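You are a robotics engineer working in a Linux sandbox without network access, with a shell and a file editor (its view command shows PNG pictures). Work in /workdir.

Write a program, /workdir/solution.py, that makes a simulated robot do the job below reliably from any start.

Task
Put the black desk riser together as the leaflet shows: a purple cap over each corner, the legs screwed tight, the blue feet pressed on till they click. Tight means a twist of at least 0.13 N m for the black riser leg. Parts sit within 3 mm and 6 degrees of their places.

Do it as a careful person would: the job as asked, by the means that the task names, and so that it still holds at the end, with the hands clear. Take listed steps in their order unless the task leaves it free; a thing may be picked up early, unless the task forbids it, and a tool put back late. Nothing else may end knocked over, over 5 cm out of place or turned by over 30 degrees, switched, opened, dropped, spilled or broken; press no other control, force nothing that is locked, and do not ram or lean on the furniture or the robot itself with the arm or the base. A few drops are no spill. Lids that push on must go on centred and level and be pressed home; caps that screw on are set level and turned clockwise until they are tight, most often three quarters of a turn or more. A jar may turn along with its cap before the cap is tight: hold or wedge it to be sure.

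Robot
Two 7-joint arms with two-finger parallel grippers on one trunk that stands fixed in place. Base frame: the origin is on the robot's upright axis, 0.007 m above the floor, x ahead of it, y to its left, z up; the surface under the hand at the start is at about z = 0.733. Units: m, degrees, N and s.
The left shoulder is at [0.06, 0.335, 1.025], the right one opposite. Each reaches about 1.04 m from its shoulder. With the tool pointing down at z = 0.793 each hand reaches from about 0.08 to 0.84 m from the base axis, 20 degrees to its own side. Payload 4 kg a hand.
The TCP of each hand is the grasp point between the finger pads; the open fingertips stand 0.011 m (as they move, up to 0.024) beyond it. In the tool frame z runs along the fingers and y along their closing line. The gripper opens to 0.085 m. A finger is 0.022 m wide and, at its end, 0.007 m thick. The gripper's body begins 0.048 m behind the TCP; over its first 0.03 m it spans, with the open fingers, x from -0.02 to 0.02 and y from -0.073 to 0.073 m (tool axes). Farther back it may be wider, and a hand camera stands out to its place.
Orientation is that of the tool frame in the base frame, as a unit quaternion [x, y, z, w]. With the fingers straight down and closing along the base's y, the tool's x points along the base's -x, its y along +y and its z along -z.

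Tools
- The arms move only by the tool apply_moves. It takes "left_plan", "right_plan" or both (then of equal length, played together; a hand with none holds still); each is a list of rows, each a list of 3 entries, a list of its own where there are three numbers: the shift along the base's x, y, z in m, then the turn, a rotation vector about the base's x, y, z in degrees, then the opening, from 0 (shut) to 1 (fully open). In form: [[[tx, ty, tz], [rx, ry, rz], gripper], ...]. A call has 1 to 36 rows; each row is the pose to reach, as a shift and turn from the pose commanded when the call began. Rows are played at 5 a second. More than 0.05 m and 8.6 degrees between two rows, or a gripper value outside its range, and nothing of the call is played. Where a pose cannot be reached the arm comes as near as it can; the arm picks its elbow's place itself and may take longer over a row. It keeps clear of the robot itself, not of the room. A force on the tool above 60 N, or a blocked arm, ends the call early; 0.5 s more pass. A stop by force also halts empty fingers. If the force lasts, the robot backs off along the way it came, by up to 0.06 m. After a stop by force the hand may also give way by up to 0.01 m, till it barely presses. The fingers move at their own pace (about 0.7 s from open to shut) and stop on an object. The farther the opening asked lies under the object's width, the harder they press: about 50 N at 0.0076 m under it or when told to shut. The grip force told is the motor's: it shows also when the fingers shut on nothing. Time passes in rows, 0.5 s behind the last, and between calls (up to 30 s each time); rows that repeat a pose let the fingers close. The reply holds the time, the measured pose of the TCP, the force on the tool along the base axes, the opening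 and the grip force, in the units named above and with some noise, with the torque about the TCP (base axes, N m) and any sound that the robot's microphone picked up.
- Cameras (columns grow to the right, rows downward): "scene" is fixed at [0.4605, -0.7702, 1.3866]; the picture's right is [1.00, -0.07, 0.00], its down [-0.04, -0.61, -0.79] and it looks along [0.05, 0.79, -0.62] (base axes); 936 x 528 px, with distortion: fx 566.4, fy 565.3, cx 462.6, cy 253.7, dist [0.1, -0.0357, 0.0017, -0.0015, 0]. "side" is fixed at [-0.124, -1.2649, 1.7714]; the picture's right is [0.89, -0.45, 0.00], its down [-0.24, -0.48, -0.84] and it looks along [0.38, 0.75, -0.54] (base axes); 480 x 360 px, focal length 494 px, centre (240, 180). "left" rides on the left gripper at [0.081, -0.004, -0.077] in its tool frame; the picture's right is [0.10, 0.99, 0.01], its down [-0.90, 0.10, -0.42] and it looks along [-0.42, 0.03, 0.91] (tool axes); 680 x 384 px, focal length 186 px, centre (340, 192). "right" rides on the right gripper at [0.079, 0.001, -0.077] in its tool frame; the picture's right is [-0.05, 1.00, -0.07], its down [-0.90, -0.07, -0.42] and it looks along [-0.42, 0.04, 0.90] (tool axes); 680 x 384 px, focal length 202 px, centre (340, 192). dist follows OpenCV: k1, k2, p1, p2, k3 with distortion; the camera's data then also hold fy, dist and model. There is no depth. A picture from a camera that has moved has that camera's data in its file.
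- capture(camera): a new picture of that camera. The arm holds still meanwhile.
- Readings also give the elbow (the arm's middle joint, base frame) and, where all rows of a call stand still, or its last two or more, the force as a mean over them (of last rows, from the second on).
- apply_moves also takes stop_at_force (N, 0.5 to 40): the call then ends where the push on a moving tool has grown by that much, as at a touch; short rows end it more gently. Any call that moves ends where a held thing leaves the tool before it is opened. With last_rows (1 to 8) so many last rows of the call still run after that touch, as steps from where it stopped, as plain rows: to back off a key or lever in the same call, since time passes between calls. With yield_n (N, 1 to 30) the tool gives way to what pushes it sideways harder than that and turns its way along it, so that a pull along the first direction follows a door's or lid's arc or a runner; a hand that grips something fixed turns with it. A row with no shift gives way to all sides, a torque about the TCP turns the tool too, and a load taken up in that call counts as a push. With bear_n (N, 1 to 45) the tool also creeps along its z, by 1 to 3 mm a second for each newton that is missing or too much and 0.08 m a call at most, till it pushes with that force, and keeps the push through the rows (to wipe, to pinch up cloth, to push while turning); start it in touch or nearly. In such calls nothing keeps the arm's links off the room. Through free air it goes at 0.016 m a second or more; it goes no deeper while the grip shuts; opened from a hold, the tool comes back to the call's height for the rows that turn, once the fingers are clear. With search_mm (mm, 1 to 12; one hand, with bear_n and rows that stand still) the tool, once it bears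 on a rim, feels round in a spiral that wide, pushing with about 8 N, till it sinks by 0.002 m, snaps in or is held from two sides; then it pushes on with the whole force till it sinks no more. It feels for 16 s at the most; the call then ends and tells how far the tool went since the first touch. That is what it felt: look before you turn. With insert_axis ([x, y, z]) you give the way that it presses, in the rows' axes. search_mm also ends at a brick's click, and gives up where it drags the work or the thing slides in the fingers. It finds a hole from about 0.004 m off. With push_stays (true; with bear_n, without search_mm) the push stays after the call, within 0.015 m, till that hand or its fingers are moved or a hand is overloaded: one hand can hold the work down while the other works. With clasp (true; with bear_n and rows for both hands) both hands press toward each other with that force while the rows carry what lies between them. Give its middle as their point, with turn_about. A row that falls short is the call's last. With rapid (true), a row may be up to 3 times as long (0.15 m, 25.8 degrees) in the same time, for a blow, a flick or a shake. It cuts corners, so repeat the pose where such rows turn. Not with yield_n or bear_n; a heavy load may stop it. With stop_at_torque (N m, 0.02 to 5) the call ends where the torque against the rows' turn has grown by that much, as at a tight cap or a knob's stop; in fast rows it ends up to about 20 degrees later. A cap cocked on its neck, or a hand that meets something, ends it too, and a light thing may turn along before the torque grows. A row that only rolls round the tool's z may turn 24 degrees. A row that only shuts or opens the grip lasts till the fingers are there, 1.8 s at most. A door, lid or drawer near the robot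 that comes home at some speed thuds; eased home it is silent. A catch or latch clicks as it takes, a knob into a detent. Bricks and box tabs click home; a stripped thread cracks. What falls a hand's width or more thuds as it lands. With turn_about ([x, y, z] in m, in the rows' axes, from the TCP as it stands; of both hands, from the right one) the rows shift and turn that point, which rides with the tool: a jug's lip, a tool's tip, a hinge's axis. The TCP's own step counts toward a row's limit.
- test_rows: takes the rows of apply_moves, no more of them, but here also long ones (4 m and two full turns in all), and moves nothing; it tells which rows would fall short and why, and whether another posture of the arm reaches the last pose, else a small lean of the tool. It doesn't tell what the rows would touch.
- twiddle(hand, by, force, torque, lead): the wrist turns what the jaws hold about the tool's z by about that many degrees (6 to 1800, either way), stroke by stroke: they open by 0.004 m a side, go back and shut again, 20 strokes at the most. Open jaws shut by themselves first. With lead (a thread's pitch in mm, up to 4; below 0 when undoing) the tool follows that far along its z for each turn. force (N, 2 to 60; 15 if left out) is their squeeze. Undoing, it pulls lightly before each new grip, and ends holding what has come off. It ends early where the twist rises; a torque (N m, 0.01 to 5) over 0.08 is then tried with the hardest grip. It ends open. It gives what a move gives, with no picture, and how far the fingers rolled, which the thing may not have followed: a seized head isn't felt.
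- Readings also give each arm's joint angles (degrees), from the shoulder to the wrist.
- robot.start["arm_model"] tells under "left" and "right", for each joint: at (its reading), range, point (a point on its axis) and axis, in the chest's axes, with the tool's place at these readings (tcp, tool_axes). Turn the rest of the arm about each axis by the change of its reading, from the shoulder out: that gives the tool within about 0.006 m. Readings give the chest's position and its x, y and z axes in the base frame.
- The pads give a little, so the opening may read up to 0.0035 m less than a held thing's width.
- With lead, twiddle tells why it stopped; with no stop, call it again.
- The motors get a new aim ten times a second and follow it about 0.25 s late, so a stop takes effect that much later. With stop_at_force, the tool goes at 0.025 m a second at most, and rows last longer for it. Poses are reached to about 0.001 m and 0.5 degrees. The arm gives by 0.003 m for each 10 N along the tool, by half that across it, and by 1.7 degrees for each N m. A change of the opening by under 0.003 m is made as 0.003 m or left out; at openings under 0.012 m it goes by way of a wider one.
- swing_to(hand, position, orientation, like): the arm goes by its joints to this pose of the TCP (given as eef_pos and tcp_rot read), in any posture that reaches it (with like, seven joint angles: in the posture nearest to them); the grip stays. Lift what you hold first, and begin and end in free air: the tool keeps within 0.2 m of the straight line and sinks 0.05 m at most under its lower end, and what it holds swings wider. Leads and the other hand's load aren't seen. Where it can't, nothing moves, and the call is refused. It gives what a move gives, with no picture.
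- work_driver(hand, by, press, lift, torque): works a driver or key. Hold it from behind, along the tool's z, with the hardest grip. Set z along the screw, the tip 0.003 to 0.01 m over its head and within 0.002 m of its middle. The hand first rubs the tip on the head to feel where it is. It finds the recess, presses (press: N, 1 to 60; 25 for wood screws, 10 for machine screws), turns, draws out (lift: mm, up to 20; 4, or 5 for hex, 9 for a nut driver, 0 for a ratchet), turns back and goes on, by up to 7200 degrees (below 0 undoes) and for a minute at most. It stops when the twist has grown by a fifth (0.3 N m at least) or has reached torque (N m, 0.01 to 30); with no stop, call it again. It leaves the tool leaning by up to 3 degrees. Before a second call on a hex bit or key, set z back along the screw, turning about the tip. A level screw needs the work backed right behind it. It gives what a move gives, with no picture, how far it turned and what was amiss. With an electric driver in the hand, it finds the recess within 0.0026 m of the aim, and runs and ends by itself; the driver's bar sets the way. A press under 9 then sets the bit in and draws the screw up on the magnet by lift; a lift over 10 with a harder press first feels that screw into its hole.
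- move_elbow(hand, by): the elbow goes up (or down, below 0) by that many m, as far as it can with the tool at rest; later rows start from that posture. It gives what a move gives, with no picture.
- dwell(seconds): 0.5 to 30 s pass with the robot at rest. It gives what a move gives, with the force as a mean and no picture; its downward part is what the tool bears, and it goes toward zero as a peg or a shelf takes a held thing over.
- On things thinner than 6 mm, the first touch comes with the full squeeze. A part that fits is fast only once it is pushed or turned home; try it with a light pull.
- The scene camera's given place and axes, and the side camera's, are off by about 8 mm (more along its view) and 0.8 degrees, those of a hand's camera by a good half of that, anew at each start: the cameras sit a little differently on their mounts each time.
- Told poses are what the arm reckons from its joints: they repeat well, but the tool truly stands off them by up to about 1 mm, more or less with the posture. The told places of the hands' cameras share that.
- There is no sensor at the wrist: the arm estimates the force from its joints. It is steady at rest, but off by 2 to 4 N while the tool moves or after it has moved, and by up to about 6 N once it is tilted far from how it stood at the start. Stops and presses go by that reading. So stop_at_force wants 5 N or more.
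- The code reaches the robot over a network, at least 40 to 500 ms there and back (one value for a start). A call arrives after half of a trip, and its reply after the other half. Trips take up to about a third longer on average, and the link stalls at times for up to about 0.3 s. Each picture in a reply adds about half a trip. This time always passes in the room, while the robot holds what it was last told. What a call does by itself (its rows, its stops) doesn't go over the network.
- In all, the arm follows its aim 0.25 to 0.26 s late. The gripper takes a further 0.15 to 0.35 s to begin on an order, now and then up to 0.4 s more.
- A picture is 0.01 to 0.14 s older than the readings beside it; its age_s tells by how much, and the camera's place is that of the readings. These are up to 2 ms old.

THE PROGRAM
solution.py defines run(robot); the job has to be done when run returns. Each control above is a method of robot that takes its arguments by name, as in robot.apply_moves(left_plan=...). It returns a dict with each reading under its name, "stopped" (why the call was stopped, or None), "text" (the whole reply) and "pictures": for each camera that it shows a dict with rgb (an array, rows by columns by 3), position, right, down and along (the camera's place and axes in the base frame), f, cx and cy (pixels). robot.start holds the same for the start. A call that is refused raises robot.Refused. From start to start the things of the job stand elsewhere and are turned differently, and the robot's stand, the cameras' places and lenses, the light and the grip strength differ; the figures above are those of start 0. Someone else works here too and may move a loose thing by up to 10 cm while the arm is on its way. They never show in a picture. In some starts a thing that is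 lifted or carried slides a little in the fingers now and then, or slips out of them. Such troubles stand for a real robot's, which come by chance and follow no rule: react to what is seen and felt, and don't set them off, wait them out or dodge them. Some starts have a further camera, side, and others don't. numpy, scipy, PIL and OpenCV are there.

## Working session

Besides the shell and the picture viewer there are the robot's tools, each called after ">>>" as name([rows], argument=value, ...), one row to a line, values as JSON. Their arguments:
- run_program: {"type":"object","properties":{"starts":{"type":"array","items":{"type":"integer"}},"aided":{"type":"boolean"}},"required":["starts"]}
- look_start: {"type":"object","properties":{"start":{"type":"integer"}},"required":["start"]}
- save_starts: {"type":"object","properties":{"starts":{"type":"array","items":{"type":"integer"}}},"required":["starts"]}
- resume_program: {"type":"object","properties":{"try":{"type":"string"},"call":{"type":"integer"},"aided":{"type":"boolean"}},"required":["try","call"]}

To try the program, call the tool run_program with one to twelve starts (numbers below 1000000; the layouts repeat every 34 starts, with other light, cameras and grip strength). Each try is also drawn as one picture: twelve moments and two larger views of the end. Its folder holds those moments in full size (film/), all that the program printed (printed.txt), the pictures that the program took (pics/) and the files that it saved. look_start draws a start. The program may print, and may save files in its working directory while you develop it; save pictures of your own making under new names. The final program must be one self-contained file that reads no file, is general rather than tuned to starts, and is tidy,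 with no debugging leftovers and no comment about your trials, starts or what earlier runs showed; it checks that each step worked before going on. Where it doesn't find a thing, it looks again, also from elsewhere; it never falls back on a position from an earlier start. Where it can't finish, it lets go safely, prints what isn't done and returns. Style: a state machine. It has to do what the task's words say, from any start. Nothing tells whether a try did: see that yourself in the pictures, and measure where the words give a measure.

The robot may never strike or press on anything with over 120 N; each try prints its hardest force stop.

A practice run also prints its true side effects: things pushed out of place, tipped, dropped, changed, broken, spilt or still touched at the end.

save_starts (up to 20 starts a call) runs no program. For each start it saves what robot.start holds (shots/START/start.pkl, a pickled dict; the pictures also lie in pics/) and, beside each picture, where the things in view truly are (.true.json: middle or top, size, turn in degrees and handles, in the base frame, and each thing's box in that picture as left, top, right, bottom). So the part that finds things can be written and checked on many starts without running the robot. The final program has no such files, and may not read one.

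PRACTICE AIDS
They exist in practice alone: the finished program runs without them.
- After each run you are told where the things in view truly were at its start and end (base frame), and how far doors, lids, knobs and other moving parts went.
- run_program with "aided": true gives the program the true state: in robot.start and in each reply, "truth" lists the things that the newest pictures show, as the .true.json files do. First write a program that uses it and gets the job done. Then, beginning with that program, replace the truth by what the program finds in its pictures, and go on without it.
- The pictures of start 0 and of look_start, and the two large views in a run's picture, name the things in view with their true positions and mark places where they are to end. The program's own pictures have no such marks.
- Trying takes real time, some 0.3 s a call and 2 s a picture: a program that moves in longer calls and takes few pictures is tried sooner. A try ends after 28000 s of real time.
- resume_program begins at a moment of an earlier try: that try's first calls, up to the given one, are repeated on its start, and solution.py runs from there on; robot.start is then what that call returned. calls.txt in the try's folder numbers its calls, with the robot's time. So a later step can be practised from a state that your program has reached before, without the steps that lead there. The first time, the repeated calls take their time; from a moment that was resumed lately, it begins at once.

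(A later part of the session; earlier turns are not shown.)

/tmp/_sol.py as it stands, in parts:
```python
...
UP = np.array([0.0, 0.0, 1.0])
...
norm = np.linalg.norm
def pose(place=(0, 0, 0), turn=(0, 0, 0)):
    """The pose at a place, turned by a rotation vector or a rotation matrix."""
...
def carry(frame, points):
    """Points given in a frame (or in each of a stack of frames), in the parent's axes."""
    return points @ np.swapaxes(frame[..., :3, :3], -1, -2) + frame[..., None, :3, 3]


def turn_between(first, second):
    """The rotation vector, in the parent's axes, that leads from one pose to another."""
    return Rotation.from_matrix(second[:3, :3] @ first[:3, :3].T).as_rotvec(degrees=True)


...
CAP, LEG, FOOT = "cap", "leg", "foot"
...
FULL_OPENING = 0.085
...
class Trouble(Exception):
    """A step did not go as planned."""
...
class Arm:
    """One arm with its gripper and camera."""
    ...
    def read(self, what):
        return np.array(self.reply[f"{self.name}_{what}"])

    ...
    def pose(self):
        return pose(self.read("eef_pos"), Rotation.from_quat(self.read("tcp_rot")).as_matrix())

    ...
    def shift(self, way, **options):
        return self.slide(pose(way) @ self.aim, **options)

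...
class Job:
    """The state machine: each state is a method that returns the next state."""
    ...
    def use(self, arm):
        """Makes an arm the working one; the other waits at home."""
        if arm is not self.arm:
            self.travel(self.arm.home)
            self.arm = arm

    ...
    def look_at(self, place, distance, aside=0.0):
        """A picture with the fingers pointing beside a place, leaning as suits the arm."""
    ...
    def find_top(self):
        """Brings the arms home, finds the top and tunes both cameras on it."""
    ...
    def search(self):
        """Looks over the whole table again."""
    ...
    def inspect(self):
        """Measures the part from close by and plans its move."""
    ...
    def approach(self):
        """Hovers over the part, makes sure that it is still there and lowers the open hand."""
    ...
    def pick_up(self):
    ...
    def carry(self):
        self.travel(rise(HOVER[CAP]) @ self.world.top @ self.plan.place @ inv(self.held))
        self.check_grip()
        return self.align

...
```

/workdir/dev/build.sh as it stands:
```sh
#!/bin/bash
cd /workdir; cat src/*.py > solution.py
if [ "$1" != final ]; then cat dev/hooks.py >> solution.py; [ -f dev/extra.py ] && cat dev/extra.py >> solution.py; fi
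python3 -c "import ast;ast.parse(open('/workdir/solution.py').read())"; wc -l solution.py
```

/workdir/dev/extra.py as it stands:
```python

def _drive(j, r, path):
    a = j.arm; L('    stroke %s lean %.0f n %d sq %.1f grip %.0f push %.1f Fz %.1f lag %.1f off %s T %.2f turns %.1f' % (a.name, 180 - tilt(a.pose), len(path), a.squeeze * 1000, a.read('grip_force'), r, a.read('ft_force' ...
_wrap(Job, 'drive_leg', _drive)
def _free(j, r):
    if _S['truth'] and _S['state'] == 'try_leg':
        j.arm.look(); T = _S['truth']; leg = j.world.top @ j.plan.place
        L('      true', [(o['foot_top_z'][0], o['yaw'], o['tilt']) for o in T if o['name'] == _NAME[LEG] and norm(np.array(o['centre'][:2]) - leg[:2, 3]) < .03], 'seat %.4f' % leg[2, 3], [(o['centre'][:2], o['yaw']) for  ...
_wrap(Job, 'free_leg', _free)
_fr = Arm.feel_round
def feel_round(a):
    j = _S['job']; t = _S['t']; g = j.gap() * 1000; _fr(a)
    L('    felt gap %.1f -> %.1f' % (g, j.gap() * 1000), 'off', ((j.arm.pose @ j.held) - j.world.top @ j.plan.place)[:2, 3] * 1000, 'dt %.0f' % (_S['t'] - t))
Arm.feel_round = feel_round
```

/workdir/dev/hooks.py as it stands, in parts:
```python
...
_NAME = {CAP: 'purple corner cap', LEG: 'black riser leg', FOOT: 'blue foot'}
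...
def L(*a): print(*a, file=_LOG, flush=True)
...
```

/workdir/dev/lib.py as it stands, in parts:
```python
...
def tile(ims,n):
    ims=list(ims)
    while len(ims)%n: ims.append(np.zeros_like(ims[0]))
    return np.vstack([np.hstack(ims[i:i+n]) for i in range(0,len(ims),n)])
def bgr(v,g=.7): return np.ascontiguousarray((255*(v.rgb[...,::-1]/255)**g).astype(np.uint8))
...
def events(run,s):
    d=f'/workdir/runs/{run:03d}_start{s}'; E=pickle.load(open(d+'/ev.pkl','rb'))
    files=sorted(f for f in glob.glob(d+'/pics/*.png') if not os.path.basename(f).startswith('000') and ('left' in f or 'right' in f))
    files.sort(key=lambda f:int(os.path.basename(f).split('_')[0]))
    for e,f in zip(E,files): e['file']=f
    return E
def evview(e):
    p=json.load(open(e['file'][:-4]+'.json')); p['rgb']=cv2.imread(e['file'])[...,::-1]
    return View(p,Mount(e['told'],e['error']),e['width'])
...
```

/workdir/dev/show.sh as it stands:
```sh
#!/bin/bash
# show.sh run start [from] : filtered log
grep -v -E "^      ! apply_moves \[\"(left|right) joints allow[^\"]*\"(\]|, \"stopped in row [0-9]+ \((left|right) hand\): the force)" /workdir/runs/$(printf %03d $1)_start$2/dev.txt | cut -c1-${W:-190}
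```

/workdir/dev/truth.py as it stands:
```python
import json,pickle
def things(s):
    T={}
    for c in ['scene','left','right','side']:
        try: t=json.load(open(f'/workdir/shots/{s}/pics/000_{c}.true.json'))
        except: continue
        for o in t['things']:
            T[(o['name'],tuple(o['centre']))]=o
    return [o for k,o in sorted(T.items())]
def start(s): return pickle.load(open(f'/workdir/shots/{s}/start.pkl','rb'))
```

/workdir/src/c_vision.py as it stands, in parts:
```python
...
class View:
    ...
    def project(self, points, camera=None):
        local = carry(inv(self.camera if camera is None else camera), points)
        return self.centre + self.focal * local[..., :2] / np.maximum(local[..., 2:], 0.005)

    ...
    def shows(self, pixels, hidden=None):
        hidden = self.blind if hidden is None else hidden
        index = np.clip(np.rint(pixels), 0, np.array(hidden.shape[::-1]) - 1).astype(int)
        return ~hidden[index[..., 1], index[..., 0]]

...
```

```bash
cd /workdir && W=230 dev/show.sh 18 26 | awk '/^inspect foot/{c++} c>=1' | grep -v -E "stock|elbow|hollow|refine|recognise" | head -90
```

```text
inspect foot call 735 t 1360 real 1596
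    plan -0.6 left corner 2 pitch 10 pick [479.7   9.7  28.   35.5] place [644.9   1.   61.4   5.2]
approach foot call 739 t 1368 real 1601
pick_up foot call 745 t 1377 real 1605
    width 26.4 of 26.0 33.6 [-22.8  39.9  -6.3  99.1  15.4  32.9 -39.1]
carry foot call 747 t 1380 real 1608
align foot call 748 t 1384 real 1612
    held q0.90 [-0.7  0.4 -0.5] [-0.  -0.1 -0. ] err [ 0.7  0.  -0.7] tilt 0/0
    top moved [ 0.1 -0.6  0.1] -0.0
insert foot call 752 t 1388 real 1616
      ! apply_moves ['the left tool went since the first touch: [-0.0016, -0.0006, -0.0167]', 'stopped in row 1 (left hand): it sank and bears again, or is held from two sides; the commanded pose is now the measured one']
    felt gap 18.3 -> 2.4 off [ 0.2 -0.2] dt 4
    gap 2.4 off [ 0.2 -0.2] F [ 0.5 -1.   1.8]
release foot call 754 t 1393 real 1627
      ! apply_moves ['heard: snap']
    pushed True F [-5.1  2.1 37.5] lag 32.0 gap -1.4
verify foot call 766 t 1408 real 1665
    top moved [ 0.  -0.2 -0. ] -0.1
    seat err [ 0.5  0.5 -1.5] tilt 0/0
choose foot call 768 t 1410 real 1666
inspect foot call 768 t 1410 real 1666
    plan -0.4 left corner 3 pitch 10 pick [673.4  -0.5  57.7  -2.7] place [646.7   2.3  61.9  12.7]
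approach foot call 772 t 1416 real 1670
pick_up foot call 778 t 1425 real 1675
    width 26.4 of 26.0 33.2 [ -8.8  63.  -17.8  46.9  17.9  62.   -5.1]
carry foot call 780 t 1428 real 1677
align foot call 781 t 1432 real 1681
    held q0.90 [-0.6 -0.6 -0.5] [ 0.1 -0.1  0. ] err [ 0.5  0.2 -1.4] tilt 0/0
    top moved [0.2 0.6 0. ] -0.0
insert foot call 785 t 1436 real 1685
    gap 2.2 off [0.7 0.5] F [1.  0.2 3.8]
release foot call 786 t 1439 real 1690
      ! apply_moves ['heard: snap']
    pushed True F [-2.7  2.1 36.9] lag 30.3 gap 0.6
verify foot call 797 t 1453 real 1719
    top moved [0.4 0.3 0. ] -0.2
    seat err [ 0.7  0.4 -1.4] tilt 0/0
choose foot call 799 t 1454 real 1720
inspect foot call 799 t 1454 real 1720
    plan -0.4 right corner 0 pitch 10 pick [451.5 -16.7  27.6 -64.4] place [695.6   0.6  72.    3.5]
approach foot call 805 t 1467 real 1728
pick_up foot call 811 t 1476 real 1733
    width 26.0 of 26.0 34.2 [  5.8  37.1   2.9 104.6  10.4  32.2 -57.2]
carry foot call 813 t 1479 real 1735
align foot call 815 t 1484 real 1740
    held q0.91 [-0.1  0.8 -0.1] [-0.1 -0.  -0. ] err [-0.6 -0.2 -1. ] tilt 0/0
    top moved [-0.8  0.2 -0. ] -0.0
insert foot call 819 t 1488 real 1743
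      ! apply_moves ['the right tool went since the first touch: [0.0006, -0.0003, -0.0001]']
    felt gap 18.2 -> 1.8 off [1.5 0.3] dt 18
    gap 1.8 off [1.5 0.3] F [-1.6  0.5 10.6]
release foot call 821 t 1508 real 1788
      ! apply_moves ['heard: snap']
    pushed True F [-3.6 -0.3 35.3] lag 26.4 gap 0.3
verify foot call 831 t 1521 real 1815
    top moved [ 2.8  1.6 -0. ] 0.2
    seat err [-0.3  0.  -1.5] tilt 0/0
choose foot call 833 t 1523 real 1817
inspect foot call 833 t 1523 real 1817
    plan 3.0 right corner 1 pitch 50 pick [ 636.4  -59.8   61.8 -119.1] place [697.8  41.1  34.5  55.3]
approach foot call 837 t 1528 real 1820
pick_up foot call 844 t 1540 real 1827
    width 26.0 of 26.0 34.2 [ 39.3  69.3  38.8  62.5  18.6  49.9 -97.1]
carry foot call 846 t 1543 real 1830
align foot call 849 t 1550 real 1838
    held q0.91 [-0.   0.4 -0.1] [-0.  -0.1 -0. ] err [-0.5  0.7 -1.6] tilt 0/0
    top moved [0. 0. 0.] 0.0
insert foot call 851 t 1552 real 1840
      ! apply_moves ['the right tool went since the first touch: [0.0003, 0.0007, -0.0001]']
    felt gap 18.2 -> 1.7 off [1.1 0.8] dt 18
    gap 1.7 off [1.1 0.8] F [1.  2.5 6.9]
release foot call 853 t 1572 real 1893
      ! apply_moves ['stops so far: 1', 'stopped in row 3 (right hand): the arm was blocked; the commanded pose is now the measured one']
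      ! apply_moves ['stops so far: 1']
      ! apply_moves ['stops so far: 1']
      ! apply_moves ['stops so far: 1']
      ! apply_moves ['stops so far: 1']
    pushed False F [-1.6  1.7 12.9] lag 15.5 gap 1.7
      ! apply_moves ['stops so far: 1']
      ! apply_moves ['stops so far: 1']
      ! apply_moves ['stops so far: 1']
verify foot call 866 t 1589 real 1933
      ! apply_moves ['stops so far: 1']
    top moved [5.3 1.8 0.1] -0.0
    seat err [ 0.2  0.2 -3.4] tilt 0/0
press foot call 868 t 1592 real 1935
      ! apply_moves ['stops so far: 1']
      ! apply_moves ['stops so far: 1']
      ! apply_moves ['stops so far: 1']
      ! apply_moves ['stops so far: 1']
```

```bash
cd /workdir && sed -n '850,858p' runs/018_start26/calls.txt | cut -c1-200
cat > solution.py <<'E'
import numpy as np
def show(tag, r):
    x = [l[:250] for l in r['text'].split('\n') if l and not l.startswith(('t:', 'left_', 'right_', 'chest', 'left joints allow', 'right joints allow'))]
    print(tag, r.get('t'), r['right_eef_pos'], r['right_ft_force'], r['right_torque'], r['right_width'], x)
def run(robot):
    show('start', robot.start)
    for n in (15, 25, 35, 45):
        r = robot.apply_moves(right_plan=[[[0,0,0],[0,0,0],0]]*10, bear_n=n, insert_axis=[0,0,-1])
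        show(n, r)
        r = robot.apply_moves(right_plan=[[[0,0,0],[0,0,0],0]]*2)
        show('  after', r)
E
```

```text
850 1550.4 s capture
851 1551.8 s apply_moves
852 1553.9 s apply_moves
853 1572.4 s apply_moves
854 1573.7 s apply_moves
855 1575.0 s apply_moves
856 1576.3 s apply_moves
857 1577.6 s apply_moves
858 1578.9 s apply_moves
```

>>> resume_program(try="018_start26", call=853, aided=true)

```text
start 26: the program ran to its end; ended at 1589 s after 8 calls; force stops 0; side effects: riser foot is still touched; picture: runs/019_start26/film.png
truly, at the start (base frame, m): black riser top middle [0.696, 0.07, 0.748], turned -91.0 degrees; purple corner cap middle [0.799, 0.47, 0.755], turned 16.0 degrees; purple corner cap middle [0.574, 0.449, 0.76], turned 112.0 degrees; purple corner cap middle [0.524, 0.377, 0.755], turned 176.0 degrees; purple corner cap middle [0.532, 0.208, 0.751], turned -16.0 degrees; black riser leg middle [0.78, -0.207, 0.805], turned 112.0 degrees; blue foot middle [0.552, 0.52, 0.749], turned -50.0 degrees; black riser leg middle [0.799, -0.3, 0.805], turned -56.0 degrees; blue foot middle [0.785, 0.363, 0.757], turned 84.0 degrees; black riser leg middle [0.716, -0.183, 0.805], turned 127.0 degrees; blue foot middle [0.774, -0.275, 0.758], turned -14.0 degrees; black riser leg middle [0.677, -0.293, 0.805], turned -3.0 degrees; blue foot middle [0.548, -0.337, 0.749], turned 161.0 degrees; leg board middle [0.713, -0.239, 0.746], turned -87.0 degrees; corner cap board middle [0.698, 0.368, 0.75], turned -88.0 degrees
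truly, at the end (base frame, m): black riser top middle [0.762, 0.048, 0.748], turned -115.0 degrees; purple corner cap middle [0.779, -0.104, 0.752], turned -114.0 degrees; purple corner cap middle [0.635, -0.038, 0.752], turned 155.0 degrees; purple corner cap middle [0.744, 0.2, 0.752], turned 66.0 degrees; purple corner cap middle [0.888, 0.133, 0.752], turned -24.0 degrees; black riser leg middle [0.747, 0.193, 0.811], turned 85.0 degrees; blue foot middle [0.747, 0.193, 0.863], turned -110.0 degrees; black riser leg middle [0.882, 0.131, 0.811], turned -5.0 degrees; blue foot middle [0.642, -0.036, 0.863], turned 55.0 degrees; black riser leg middle [0.777, -0.098, 0.811], turned 100.0 degrees; blue foot middle [0.882, 0.131, 0.863], turned 91.0 degrees; black riser leg middle [0.642, -0.036, 0.811], turned -16.0 degrees; blue foot middle [0.777, -0.098, 0.863], turned -132.0 degrees; riser leaflet middle [1.03, 0.038, 0.869], turned -85.0 degrees; corner cap board middle [0.698, 0.368, 0.75], turned -88.0 degrees; leg board middle [0.712, -0.259, 0.746], turned -94.0 degrees
start 1572.4 [0.8521, 0.1146, 0.8868] [1.0, 2.5, 6.9] [-0.19, -0.02, -0.08] 0.026 ['the right tool went since the first touch: [0.0003, 0.0007, -0.0001]']
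15 1575.1 [0.8525, 0.1146, 0.8865] [-0.8, 1.1, 14.2] [-0.15, -0.03, -0.13] 0.026 []
  after 1576.2 [0.8525, 0.1147, 0.8865] [-1.4, 0.9, 15.2] [-0.17, -0.03, -0.13] 0.026 []
25 1579.4 [0.8555, 0.1161, 0.8862] [0.6, 1.6, 1.4] [-0.41, 0.16, -0.08] 0.026 ['stops so far: 1', 'stopped in row 10 (right hand): the arm was blocked; the commanded pose is now the measured one']
  after 1580.6 [0.8555, 0.1161, 0.8862] [1.7, 2.4, 2.1] [-0.38, 0.12, -0.09] 0.026 ['stops so far: 1']
35 1583.8 [0.8617, 0.1176, 0.8854] [-1.3, 1.0, 1.4] [-0.32, -0.09, -0.07] 0.026 ['stops so far: 2', 'stopped in row 10 (right hand): the arm was blocked; the commanded pose is now the measured one']
  after 1584.9 [0.8618, 0.1176, 0.8854] [-1.3, 1.1, 1.8] [-0.32, -0.12, -0.08] 0.026 ['stops so far: 2']
45 1588.1 [0.8706, 0.12, 0.8818] [0.4, 2.5, 2.2] [-0.44, 0.03, -0.12] 0.026 ['heard: snap', 'stops so far: 3', 'stopped in row 10 (right hand): the arm was blocked; the commanded pose is now the measured one']
  after 1589.1 [0.8707, 0.1201, 0.8818] [0.5, 2.5, 2.4] [-0.42, 0.03, -0.13] 0.026 ['stops so far: 3']
```

```bash
cd /workdir
cat /tmp/j.py; python3 /tmp/j.py 18 | cut -c1-220 | head -40
```

```text
import pickle,numpy as np,sys,glob
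np.set_printoptions(precision=2,suppress=True,linewidth=200)
for d in sorted(glob.glob('/workdir/runs/%03d_*'%int(sys.argv[1]))):
    T=pickle.load(open(d+'/trace.pkl','rb')); e=np.array([t['left_elbow'] for t in T]); w=e[:,1]-.25*e[:,0]
    k=np.argsort(-w); seen=[]; o=''
    for j in k:
        if all(abs(j-i)>8 for i in seen): seen.append(j); o+=' | %s %.2f j%s'%(T[j]['state'],w[j],np.array(T[j]['left_joint angles'][:3]).astype(int))
        if len(seen)==3: break
    print(d[-7:],o,'elbows',sum(t['name']=='move_elbow' for t in T))
start13  | approach 0.44 j[ 34 -22  23] | approach 0.41 j[ 22 -20  17] | search 0.41 j[ 22 -20  17] elbows 10
start19  | approach 0.46 j[-37  51 -13] | search 0.45 j[ 28 -27  21] | pick_up 0.44 j[-31  61  -4] elbows 11
_start2  | search 0.42 j[ 26 -21  19] | screw 0.40 j[ 18 -19  15] | screw 0.40 j[ 18 -19  15] elbows 11
start23  | inspect 0.48 j[ 64 -23  37] | inspect 0.42 j[ 27 -21  20] | inspect 0.39 j[ 13 -19  12] elbows 13
start24  | approach 0.44 j[ 43 -19  26] | inspect 0.41 j[ 24 -20  18] | reach_leg 0.41 j[ 24 -20  18] elbows 13
start26  | inspect 0.44 j[-41  37 -19] | approach 0.43 j[-34  46 -24] | approach 0.43 j[ 31 -21  22] elbows 14
start29  | approach 0.47 j[ 56 -22  33] | search 0.47 j[ 43 -24  27] | pick_up 0.43 j[ 31 -21  22] elbows 10
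start31  | search 0.44 j[ 19 -30  16] | search 0.44 j[ 26 -25  16] | inspect 0.43 j[ 36 -19  23] elbows 11
_start4  | release 0.41 j[ 22 -20  17] | approach 0.41 j[ 22 -20  17] | pick_up 0.39 j[-31  35   0] elbows 8
_start6  | approach 0.48 j[-51  38 -28] | pick_up 0.40 j[-29  43   1] | inspect 0.39 j[ 15 -19  13] elbows 9
_start7  | search 0.46 j[ 43 -23  28] | approach 0.44 j[ 33 -22  23] | finish 0.44 j[ 33 -21  23] elbows 9
_start9  | inspect 0.45 j[ 36 -22  25] | finish 0.42 j[ 25 -20  19] | inspect 0.41 j[ 70 -12  39] elbows 10
```

```bash
cd /workdir && cat > /tmp/l1.py <<'E'
exec(open('/workdir/dev/lib.py').read())
E=events(18,31)
S=[e for e in E if e['state']=='search']
print([(e['call'],e['hand']) for e in S])
k=[i for i,e in enumerate(E) if e['state']=='recover'][0]
print(E[k]['call'],E[k]['world']['mounted'])
S=[e for e in E[k:] if e['state']=='search'][:8]
print([o for o in S[3]['truth'] if 'leg' in o['name']])
cv2.imwrite('/tmp/a.png',tile([bgr(evview(e)) for e in (S[2],S[3],S[6],S[7])],2))
E
python3 /tmp/l1.py | cut -c1-1500
```

```text
[(434, 'right'), (436, 'right'), (438, 'right'), (440, 'right'), (444, 'left'), (446, 'left'), (448, 'left'), (450, 'left'), (453, 'left'), (455, 'left'), (457, 'left'), (459, 'left'), (462, 'right'), (464, 'right'), (466, 'right'), (468, 'right'), (475, 'right'), (477, 'right'), (479, 'right'), (481, 'right'), (485, 'left'), (487, 'left'), (489, 'left'), (491, 'left'), (494, 'left'), (496, 'left'), (498, 'left'), (500, 'left'), (503, 'right'), (505, 'right'), (507, 'right'), (509, 'right'), (511, 'right'), (513, 'right'), (515, 'right'), (517, 'right'), (521, 'left'), (523, 'left'), (525, 'left'), (527, 'left')]
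432 [['cap', 'leg'], ['cap'], ['cap', 'leg'], ['cap', 'leg']]
[{'name': 'black riser leg', 'centre': [0.445, 0.228, 0.804], 'size': [0.019, 0.019, 0.114], 'yaw': -118.0, 'tilt': 0, 'foot_top_z': [0.747, 0.861]}, {'name': 'black riser leg', 'centre': [0.624, -0.056, 0.741], 'size': [0.019, 0.019, 0.114], 'yaw': -117.0, 'tilt': 90, 'foot_top_z': [0.729, 0.754]}, {'name': 'black riser leg', 'centre': [0.499, -0.008, 0.804], 'size': [0.019, 0.019, 0.114], 'yaw': -104.0, 'tilt': 0, 'foot_top_z': [0.747, 0.861]}, {'name': 'black riser leg', 'centre': [0.638, 0.024, 0.804], 'size': [0.019, 0.019, 0.114], 'yaw': -12.0, 'tilt': 0, 'foot_top_z': [0.747, 0.861]}, {'name': 'leg board', 'centre': [0.616, -0.222, 0.741], 'size': [0.208, 0.277, 0.018], 'yaw': -69.0, 'tilt': 0, 'foot_top_z': [0.732, 0.75]}]
```

View /tmp/a.png

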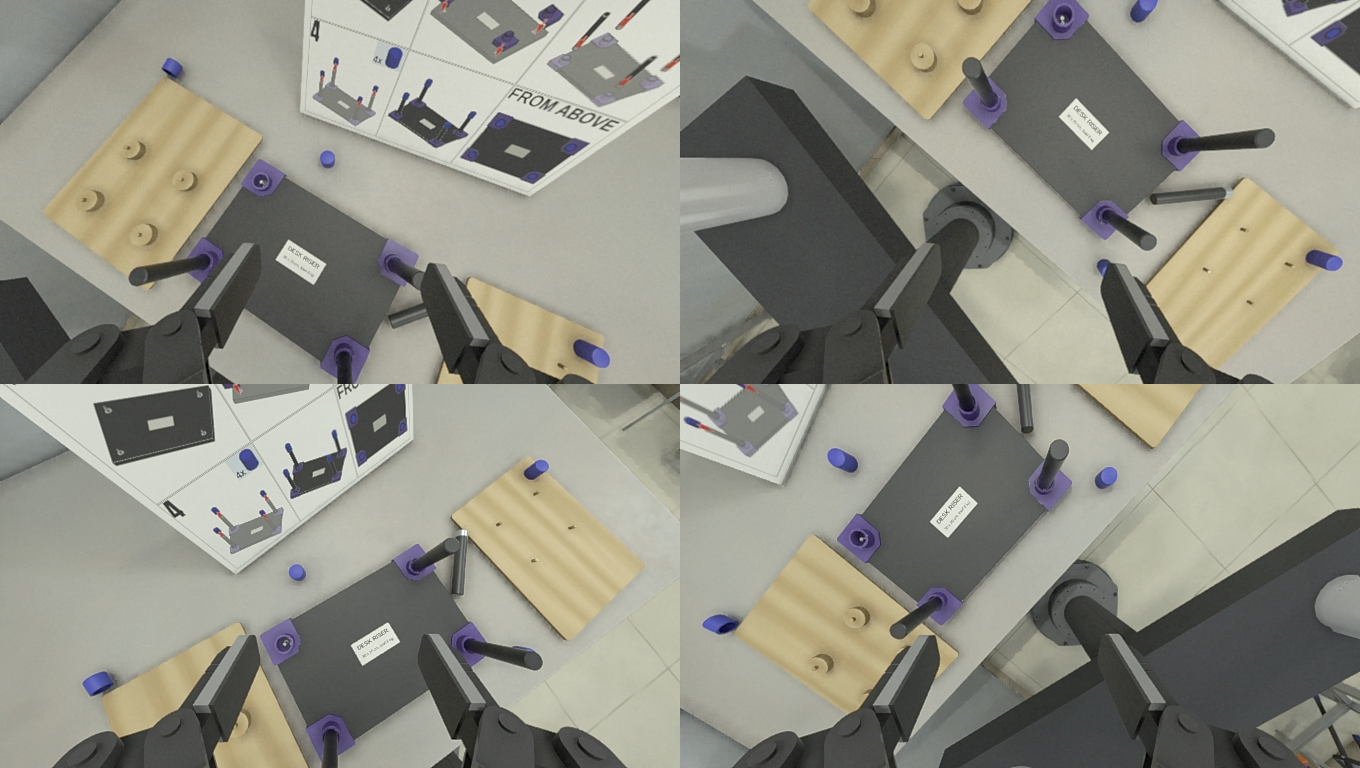

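```bash
cd /workdir && for d in runs/01[678]_*; do grep -B3 -A1 -E "thud|left the tool|not between" $d/dev.txt | grep -E "^(carry|pick_up|align|insert|screw|try_leg|release)|thud|left the tool'|not between" | cut -c1-130 | sed "s|^|${d#runs/} |"; done
```

```text
016_start12    TROUBLE Trouble('the leg is not between the fingers')
016_start3 pick_up foot call 717 t 1326 real 1819
016_start3 carry foot call 719 t 1329 real 1824
016_start3       ! apply_moves ['heard: thud', 'stopped in row 10 (right hand): the held thing left the tool; the commanded pose is now the m
017_start12 try_leg leg call 549 t 1163 real 1407
017_start12    TROUBLE Trouble('the leg is not between the fingers')
017_start12 try_leg leg call 560 t 1185 real 1421
017_start12    TROUBLE Trouble('the leg is not between the fingers')
017_start12 try_leg leg call 571 t 1205 real 1435
017_start12    TROUBLE Trouble('the leg is not between the fingers')
017_start12 try_leg leg call 583 t 1229 real 1450
017_start12    TROUBLE Trouble('the leg is not between the fingers')
017_start12 try_leg leg call 594 t 1249 real 1464
017_start12    TROUBLE Trouble('the leg is not between the fingers')
017_start12 try_leg leg call 606 t 1273 real 1480
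017_start12    TROUBLE Trouble('the leg is not between the fingers')
017_start12 try_leg leg call 618 t 1295 real 1495
017_start12    TROUBLE Trouble('the leg is not between the fingers')
018_start13 pick_up cap call 166 t 266 real 228
018_start13 carry cap call 168 t 269 real 231
018_start19 pick_up cap call 109 t 162 real 132
018_start19 carry cap call 111 t 165 real 134
018_start19 pick_up cap call 148 t 227 real 180
018_start19 carry cap call 150 t 230 real 183
018_start2 pick_up foot call 626 t 1130 real 1152
018_start2 carry foot call 628 t 1133 real 1156
018_start2       ! apply_moves ['heard: thud', 'stopped in row 19 (left hand): the held thing left the tool; the commanded pose is now the me
018_start26 pick_up leg call 450 t 832 real 949
018_start26 carry leg call 452 t 836 real 953
018_start26       ! apply_moves ['heard: thud', 'stopped in row 8 (right hand): the held thing left the tool; the commanded pose is now the me
018_start29 pick_up cap call 118 t 182 real 155
018_start29    TROUBLE Trouble('the cap is not between the fingers')
018_start31 pick_up leg call 426 t 732 real 723
018_start31 carry leg call 428 t 736 real 726
018_start31       ! apply_moves ['heard: thud', 'stopped in row 10 (right hand): the held thing left the tool; the commanded pose is now the m
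```

```bash
cd /workdir && cat > /tmp/l2.py <<'E'
exec(open('/workdir/dev/lib.py').read())
E=events(18,31)
k=[i for i,e in enumerate(E) if e['state']=='recover'][0]
ims=[]
for e in E[k:k+30]:
    v=evview(e); c=v.project(np.array([[0.624,-0.056,0.741]]))[0]
    if v.shows(c[None])[0] and len(ims)<10:
        z=2.6; A=np.array([[z,0,130-z*c[0]],[0,z,130-z*c[1]]]); ims.append(cv2.warpAffine(bgr(v),A,(260,260),flags=cv2.INTER_CUBIC))
# legs against the top in other starts
for s in (2,4,6,7,9,13,19,23,24,29):
    e=[e for e in events(18,s) if e['state']=='verify' and e['part'][0]=='leg'][3]; v=evview(e); c=v.project(e['world']['top'][None,:3,3])[0]
    z=.9; A=np.array([[z,0,130-z*c[0]],[0,z,130-z*c[1]]]); ims.append(cv2.warpAffine(bgr(v),A,(260,260),flags=cv2.INTER_CUBIC))
cv2.imwrite('/tmp/a.png',tile(ims,5))
E
python3 /tmp/l2.py
```

```text
(no output)
```

View /tmp/a.png

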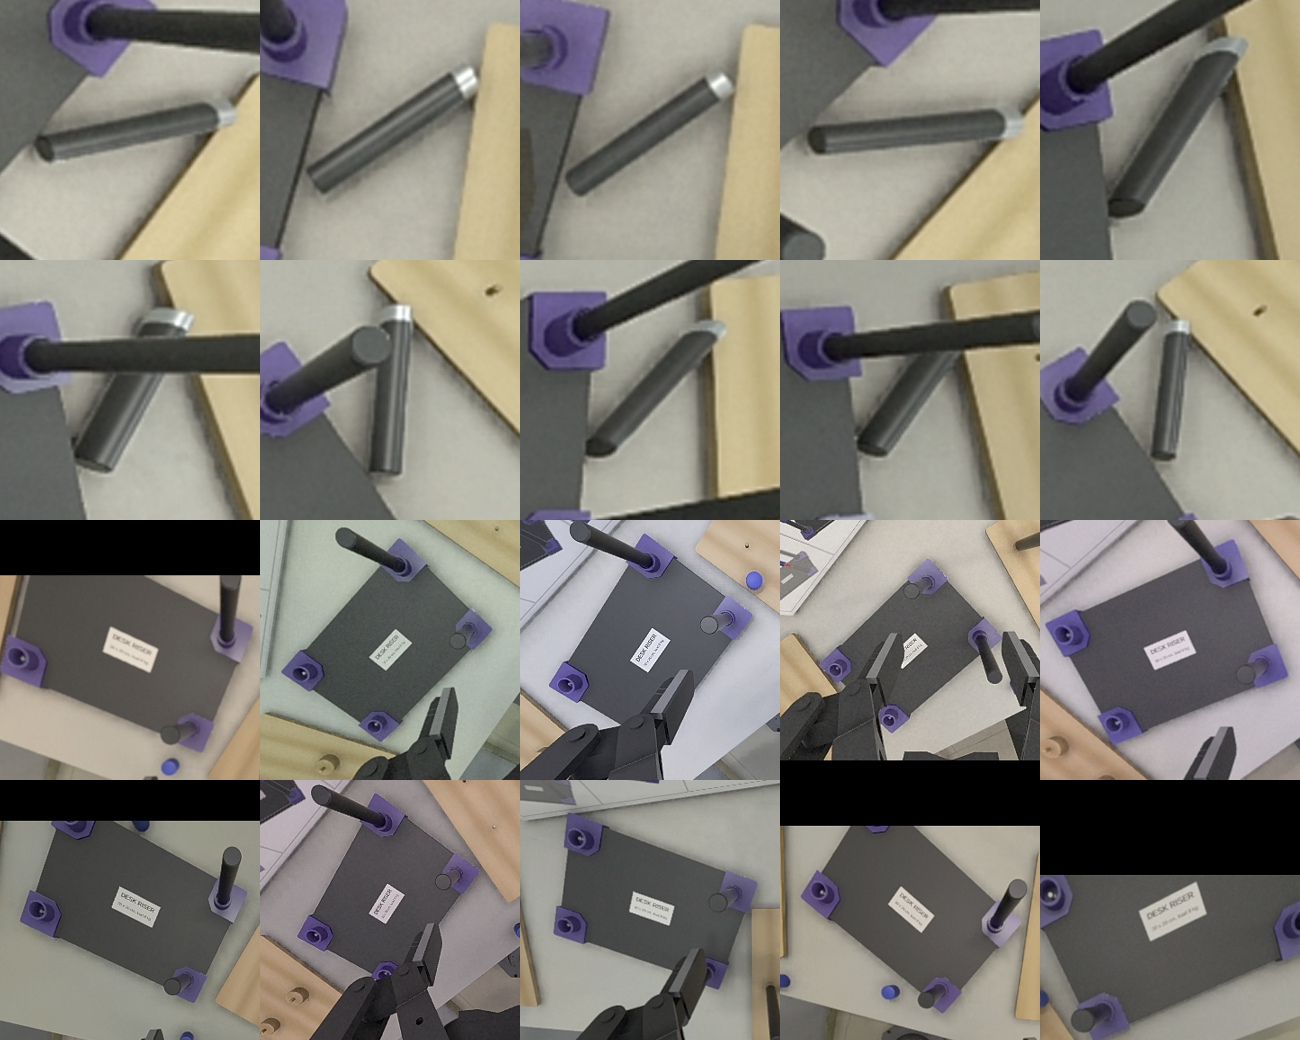

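```bash
cd /workdir && cat > dev/drop.py <<'E'

# ---- practice only: let go of the part in mid-carry
_D = dict(left=None); _rng = np.random.default_rng()
_play = Arm.play
def play(a, path, **k):
    if _D['left'] is None or _S['state'] != 'carry': return _play(a, path, **k)
    if _D['left'] >= len(path):
        _D['left'] -= len(path); return _play(a, path, **k)
    n = _D['left']; _D['left'] = None; path = (list(path) + [path[-1]] * 4)[:n + 4]; w = float(a.read('width')) + 0.012
    rows = [[(t[:3, 3] - a.aim[:3, 3]).tolist(), turn_between(a.aim, t).tolist(), (w / FULL_OPENING) * (i >= n)] for i, t in enumerate(path)]
    a.reply = a.robot.apply_moves(**{a.name + '_plan': rows}); a.aim = a.pose; a.opening = w
    L('   DROPPED at', a.pose[:3, 3] * 1000)
    raise Trouble('dropped on purpose')
Arm.play = play
E
cat dev/drop.py > dev/extra.py; cat >> dev/extra.py <<'E'
def collect(j):
    j.find_top()
    for kind in (CAP, CAP, LEG):
        for part in [p for p in j.world.loose if p.kind == kind]:
            j.part = part
            try:
                if j.inspect().__name__ != 'approach': continue
                if j.approach().__name__ != 'pick_up': continue
                j.pick_up(); _D['left'] = int(_rng.integers(1, 17)); j.carry()
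                _D['left'] = 0; j.arm.shift(0.001 * UP)
            except Trouble as t:
                j.held = None; j.arm.aim = j.arm.pose; j.arm.opening = 0.06; j.arm.shift(0.05 * UP)
        n = len(_EV); j.searches = 0; j.search(); seen = {}
        for e in _EV[n:]:
            for o in e['truth']:
                if o['name'] == _NAME[kind]: seen[tuple(np.round(o['centre'], 2))] = o
        for o in seen.values():
            L('RESULT', kind, o['centre'], o['yaw'], o['tilt'], o['foot_top_z'])
            if o['tilt'] > 35:
                _S['state'] = 'close'; m = np.array(o['centre'])
                try:
                    j.use(min(j.arms, key=lambda arm: norm(m - arm.shoulder) - 0.15 * (arm is j.arm)))
                    for aside in (-0.06, 0.06): j.look_at(m, 0.135 if kind == LEG else 0.1, aside); _EV[-1]['target'] = o
                except Trouble as t: L('look failed', t)
Job.run = collect
E
dev/build.sh
```

```text
1696 solution.py
```

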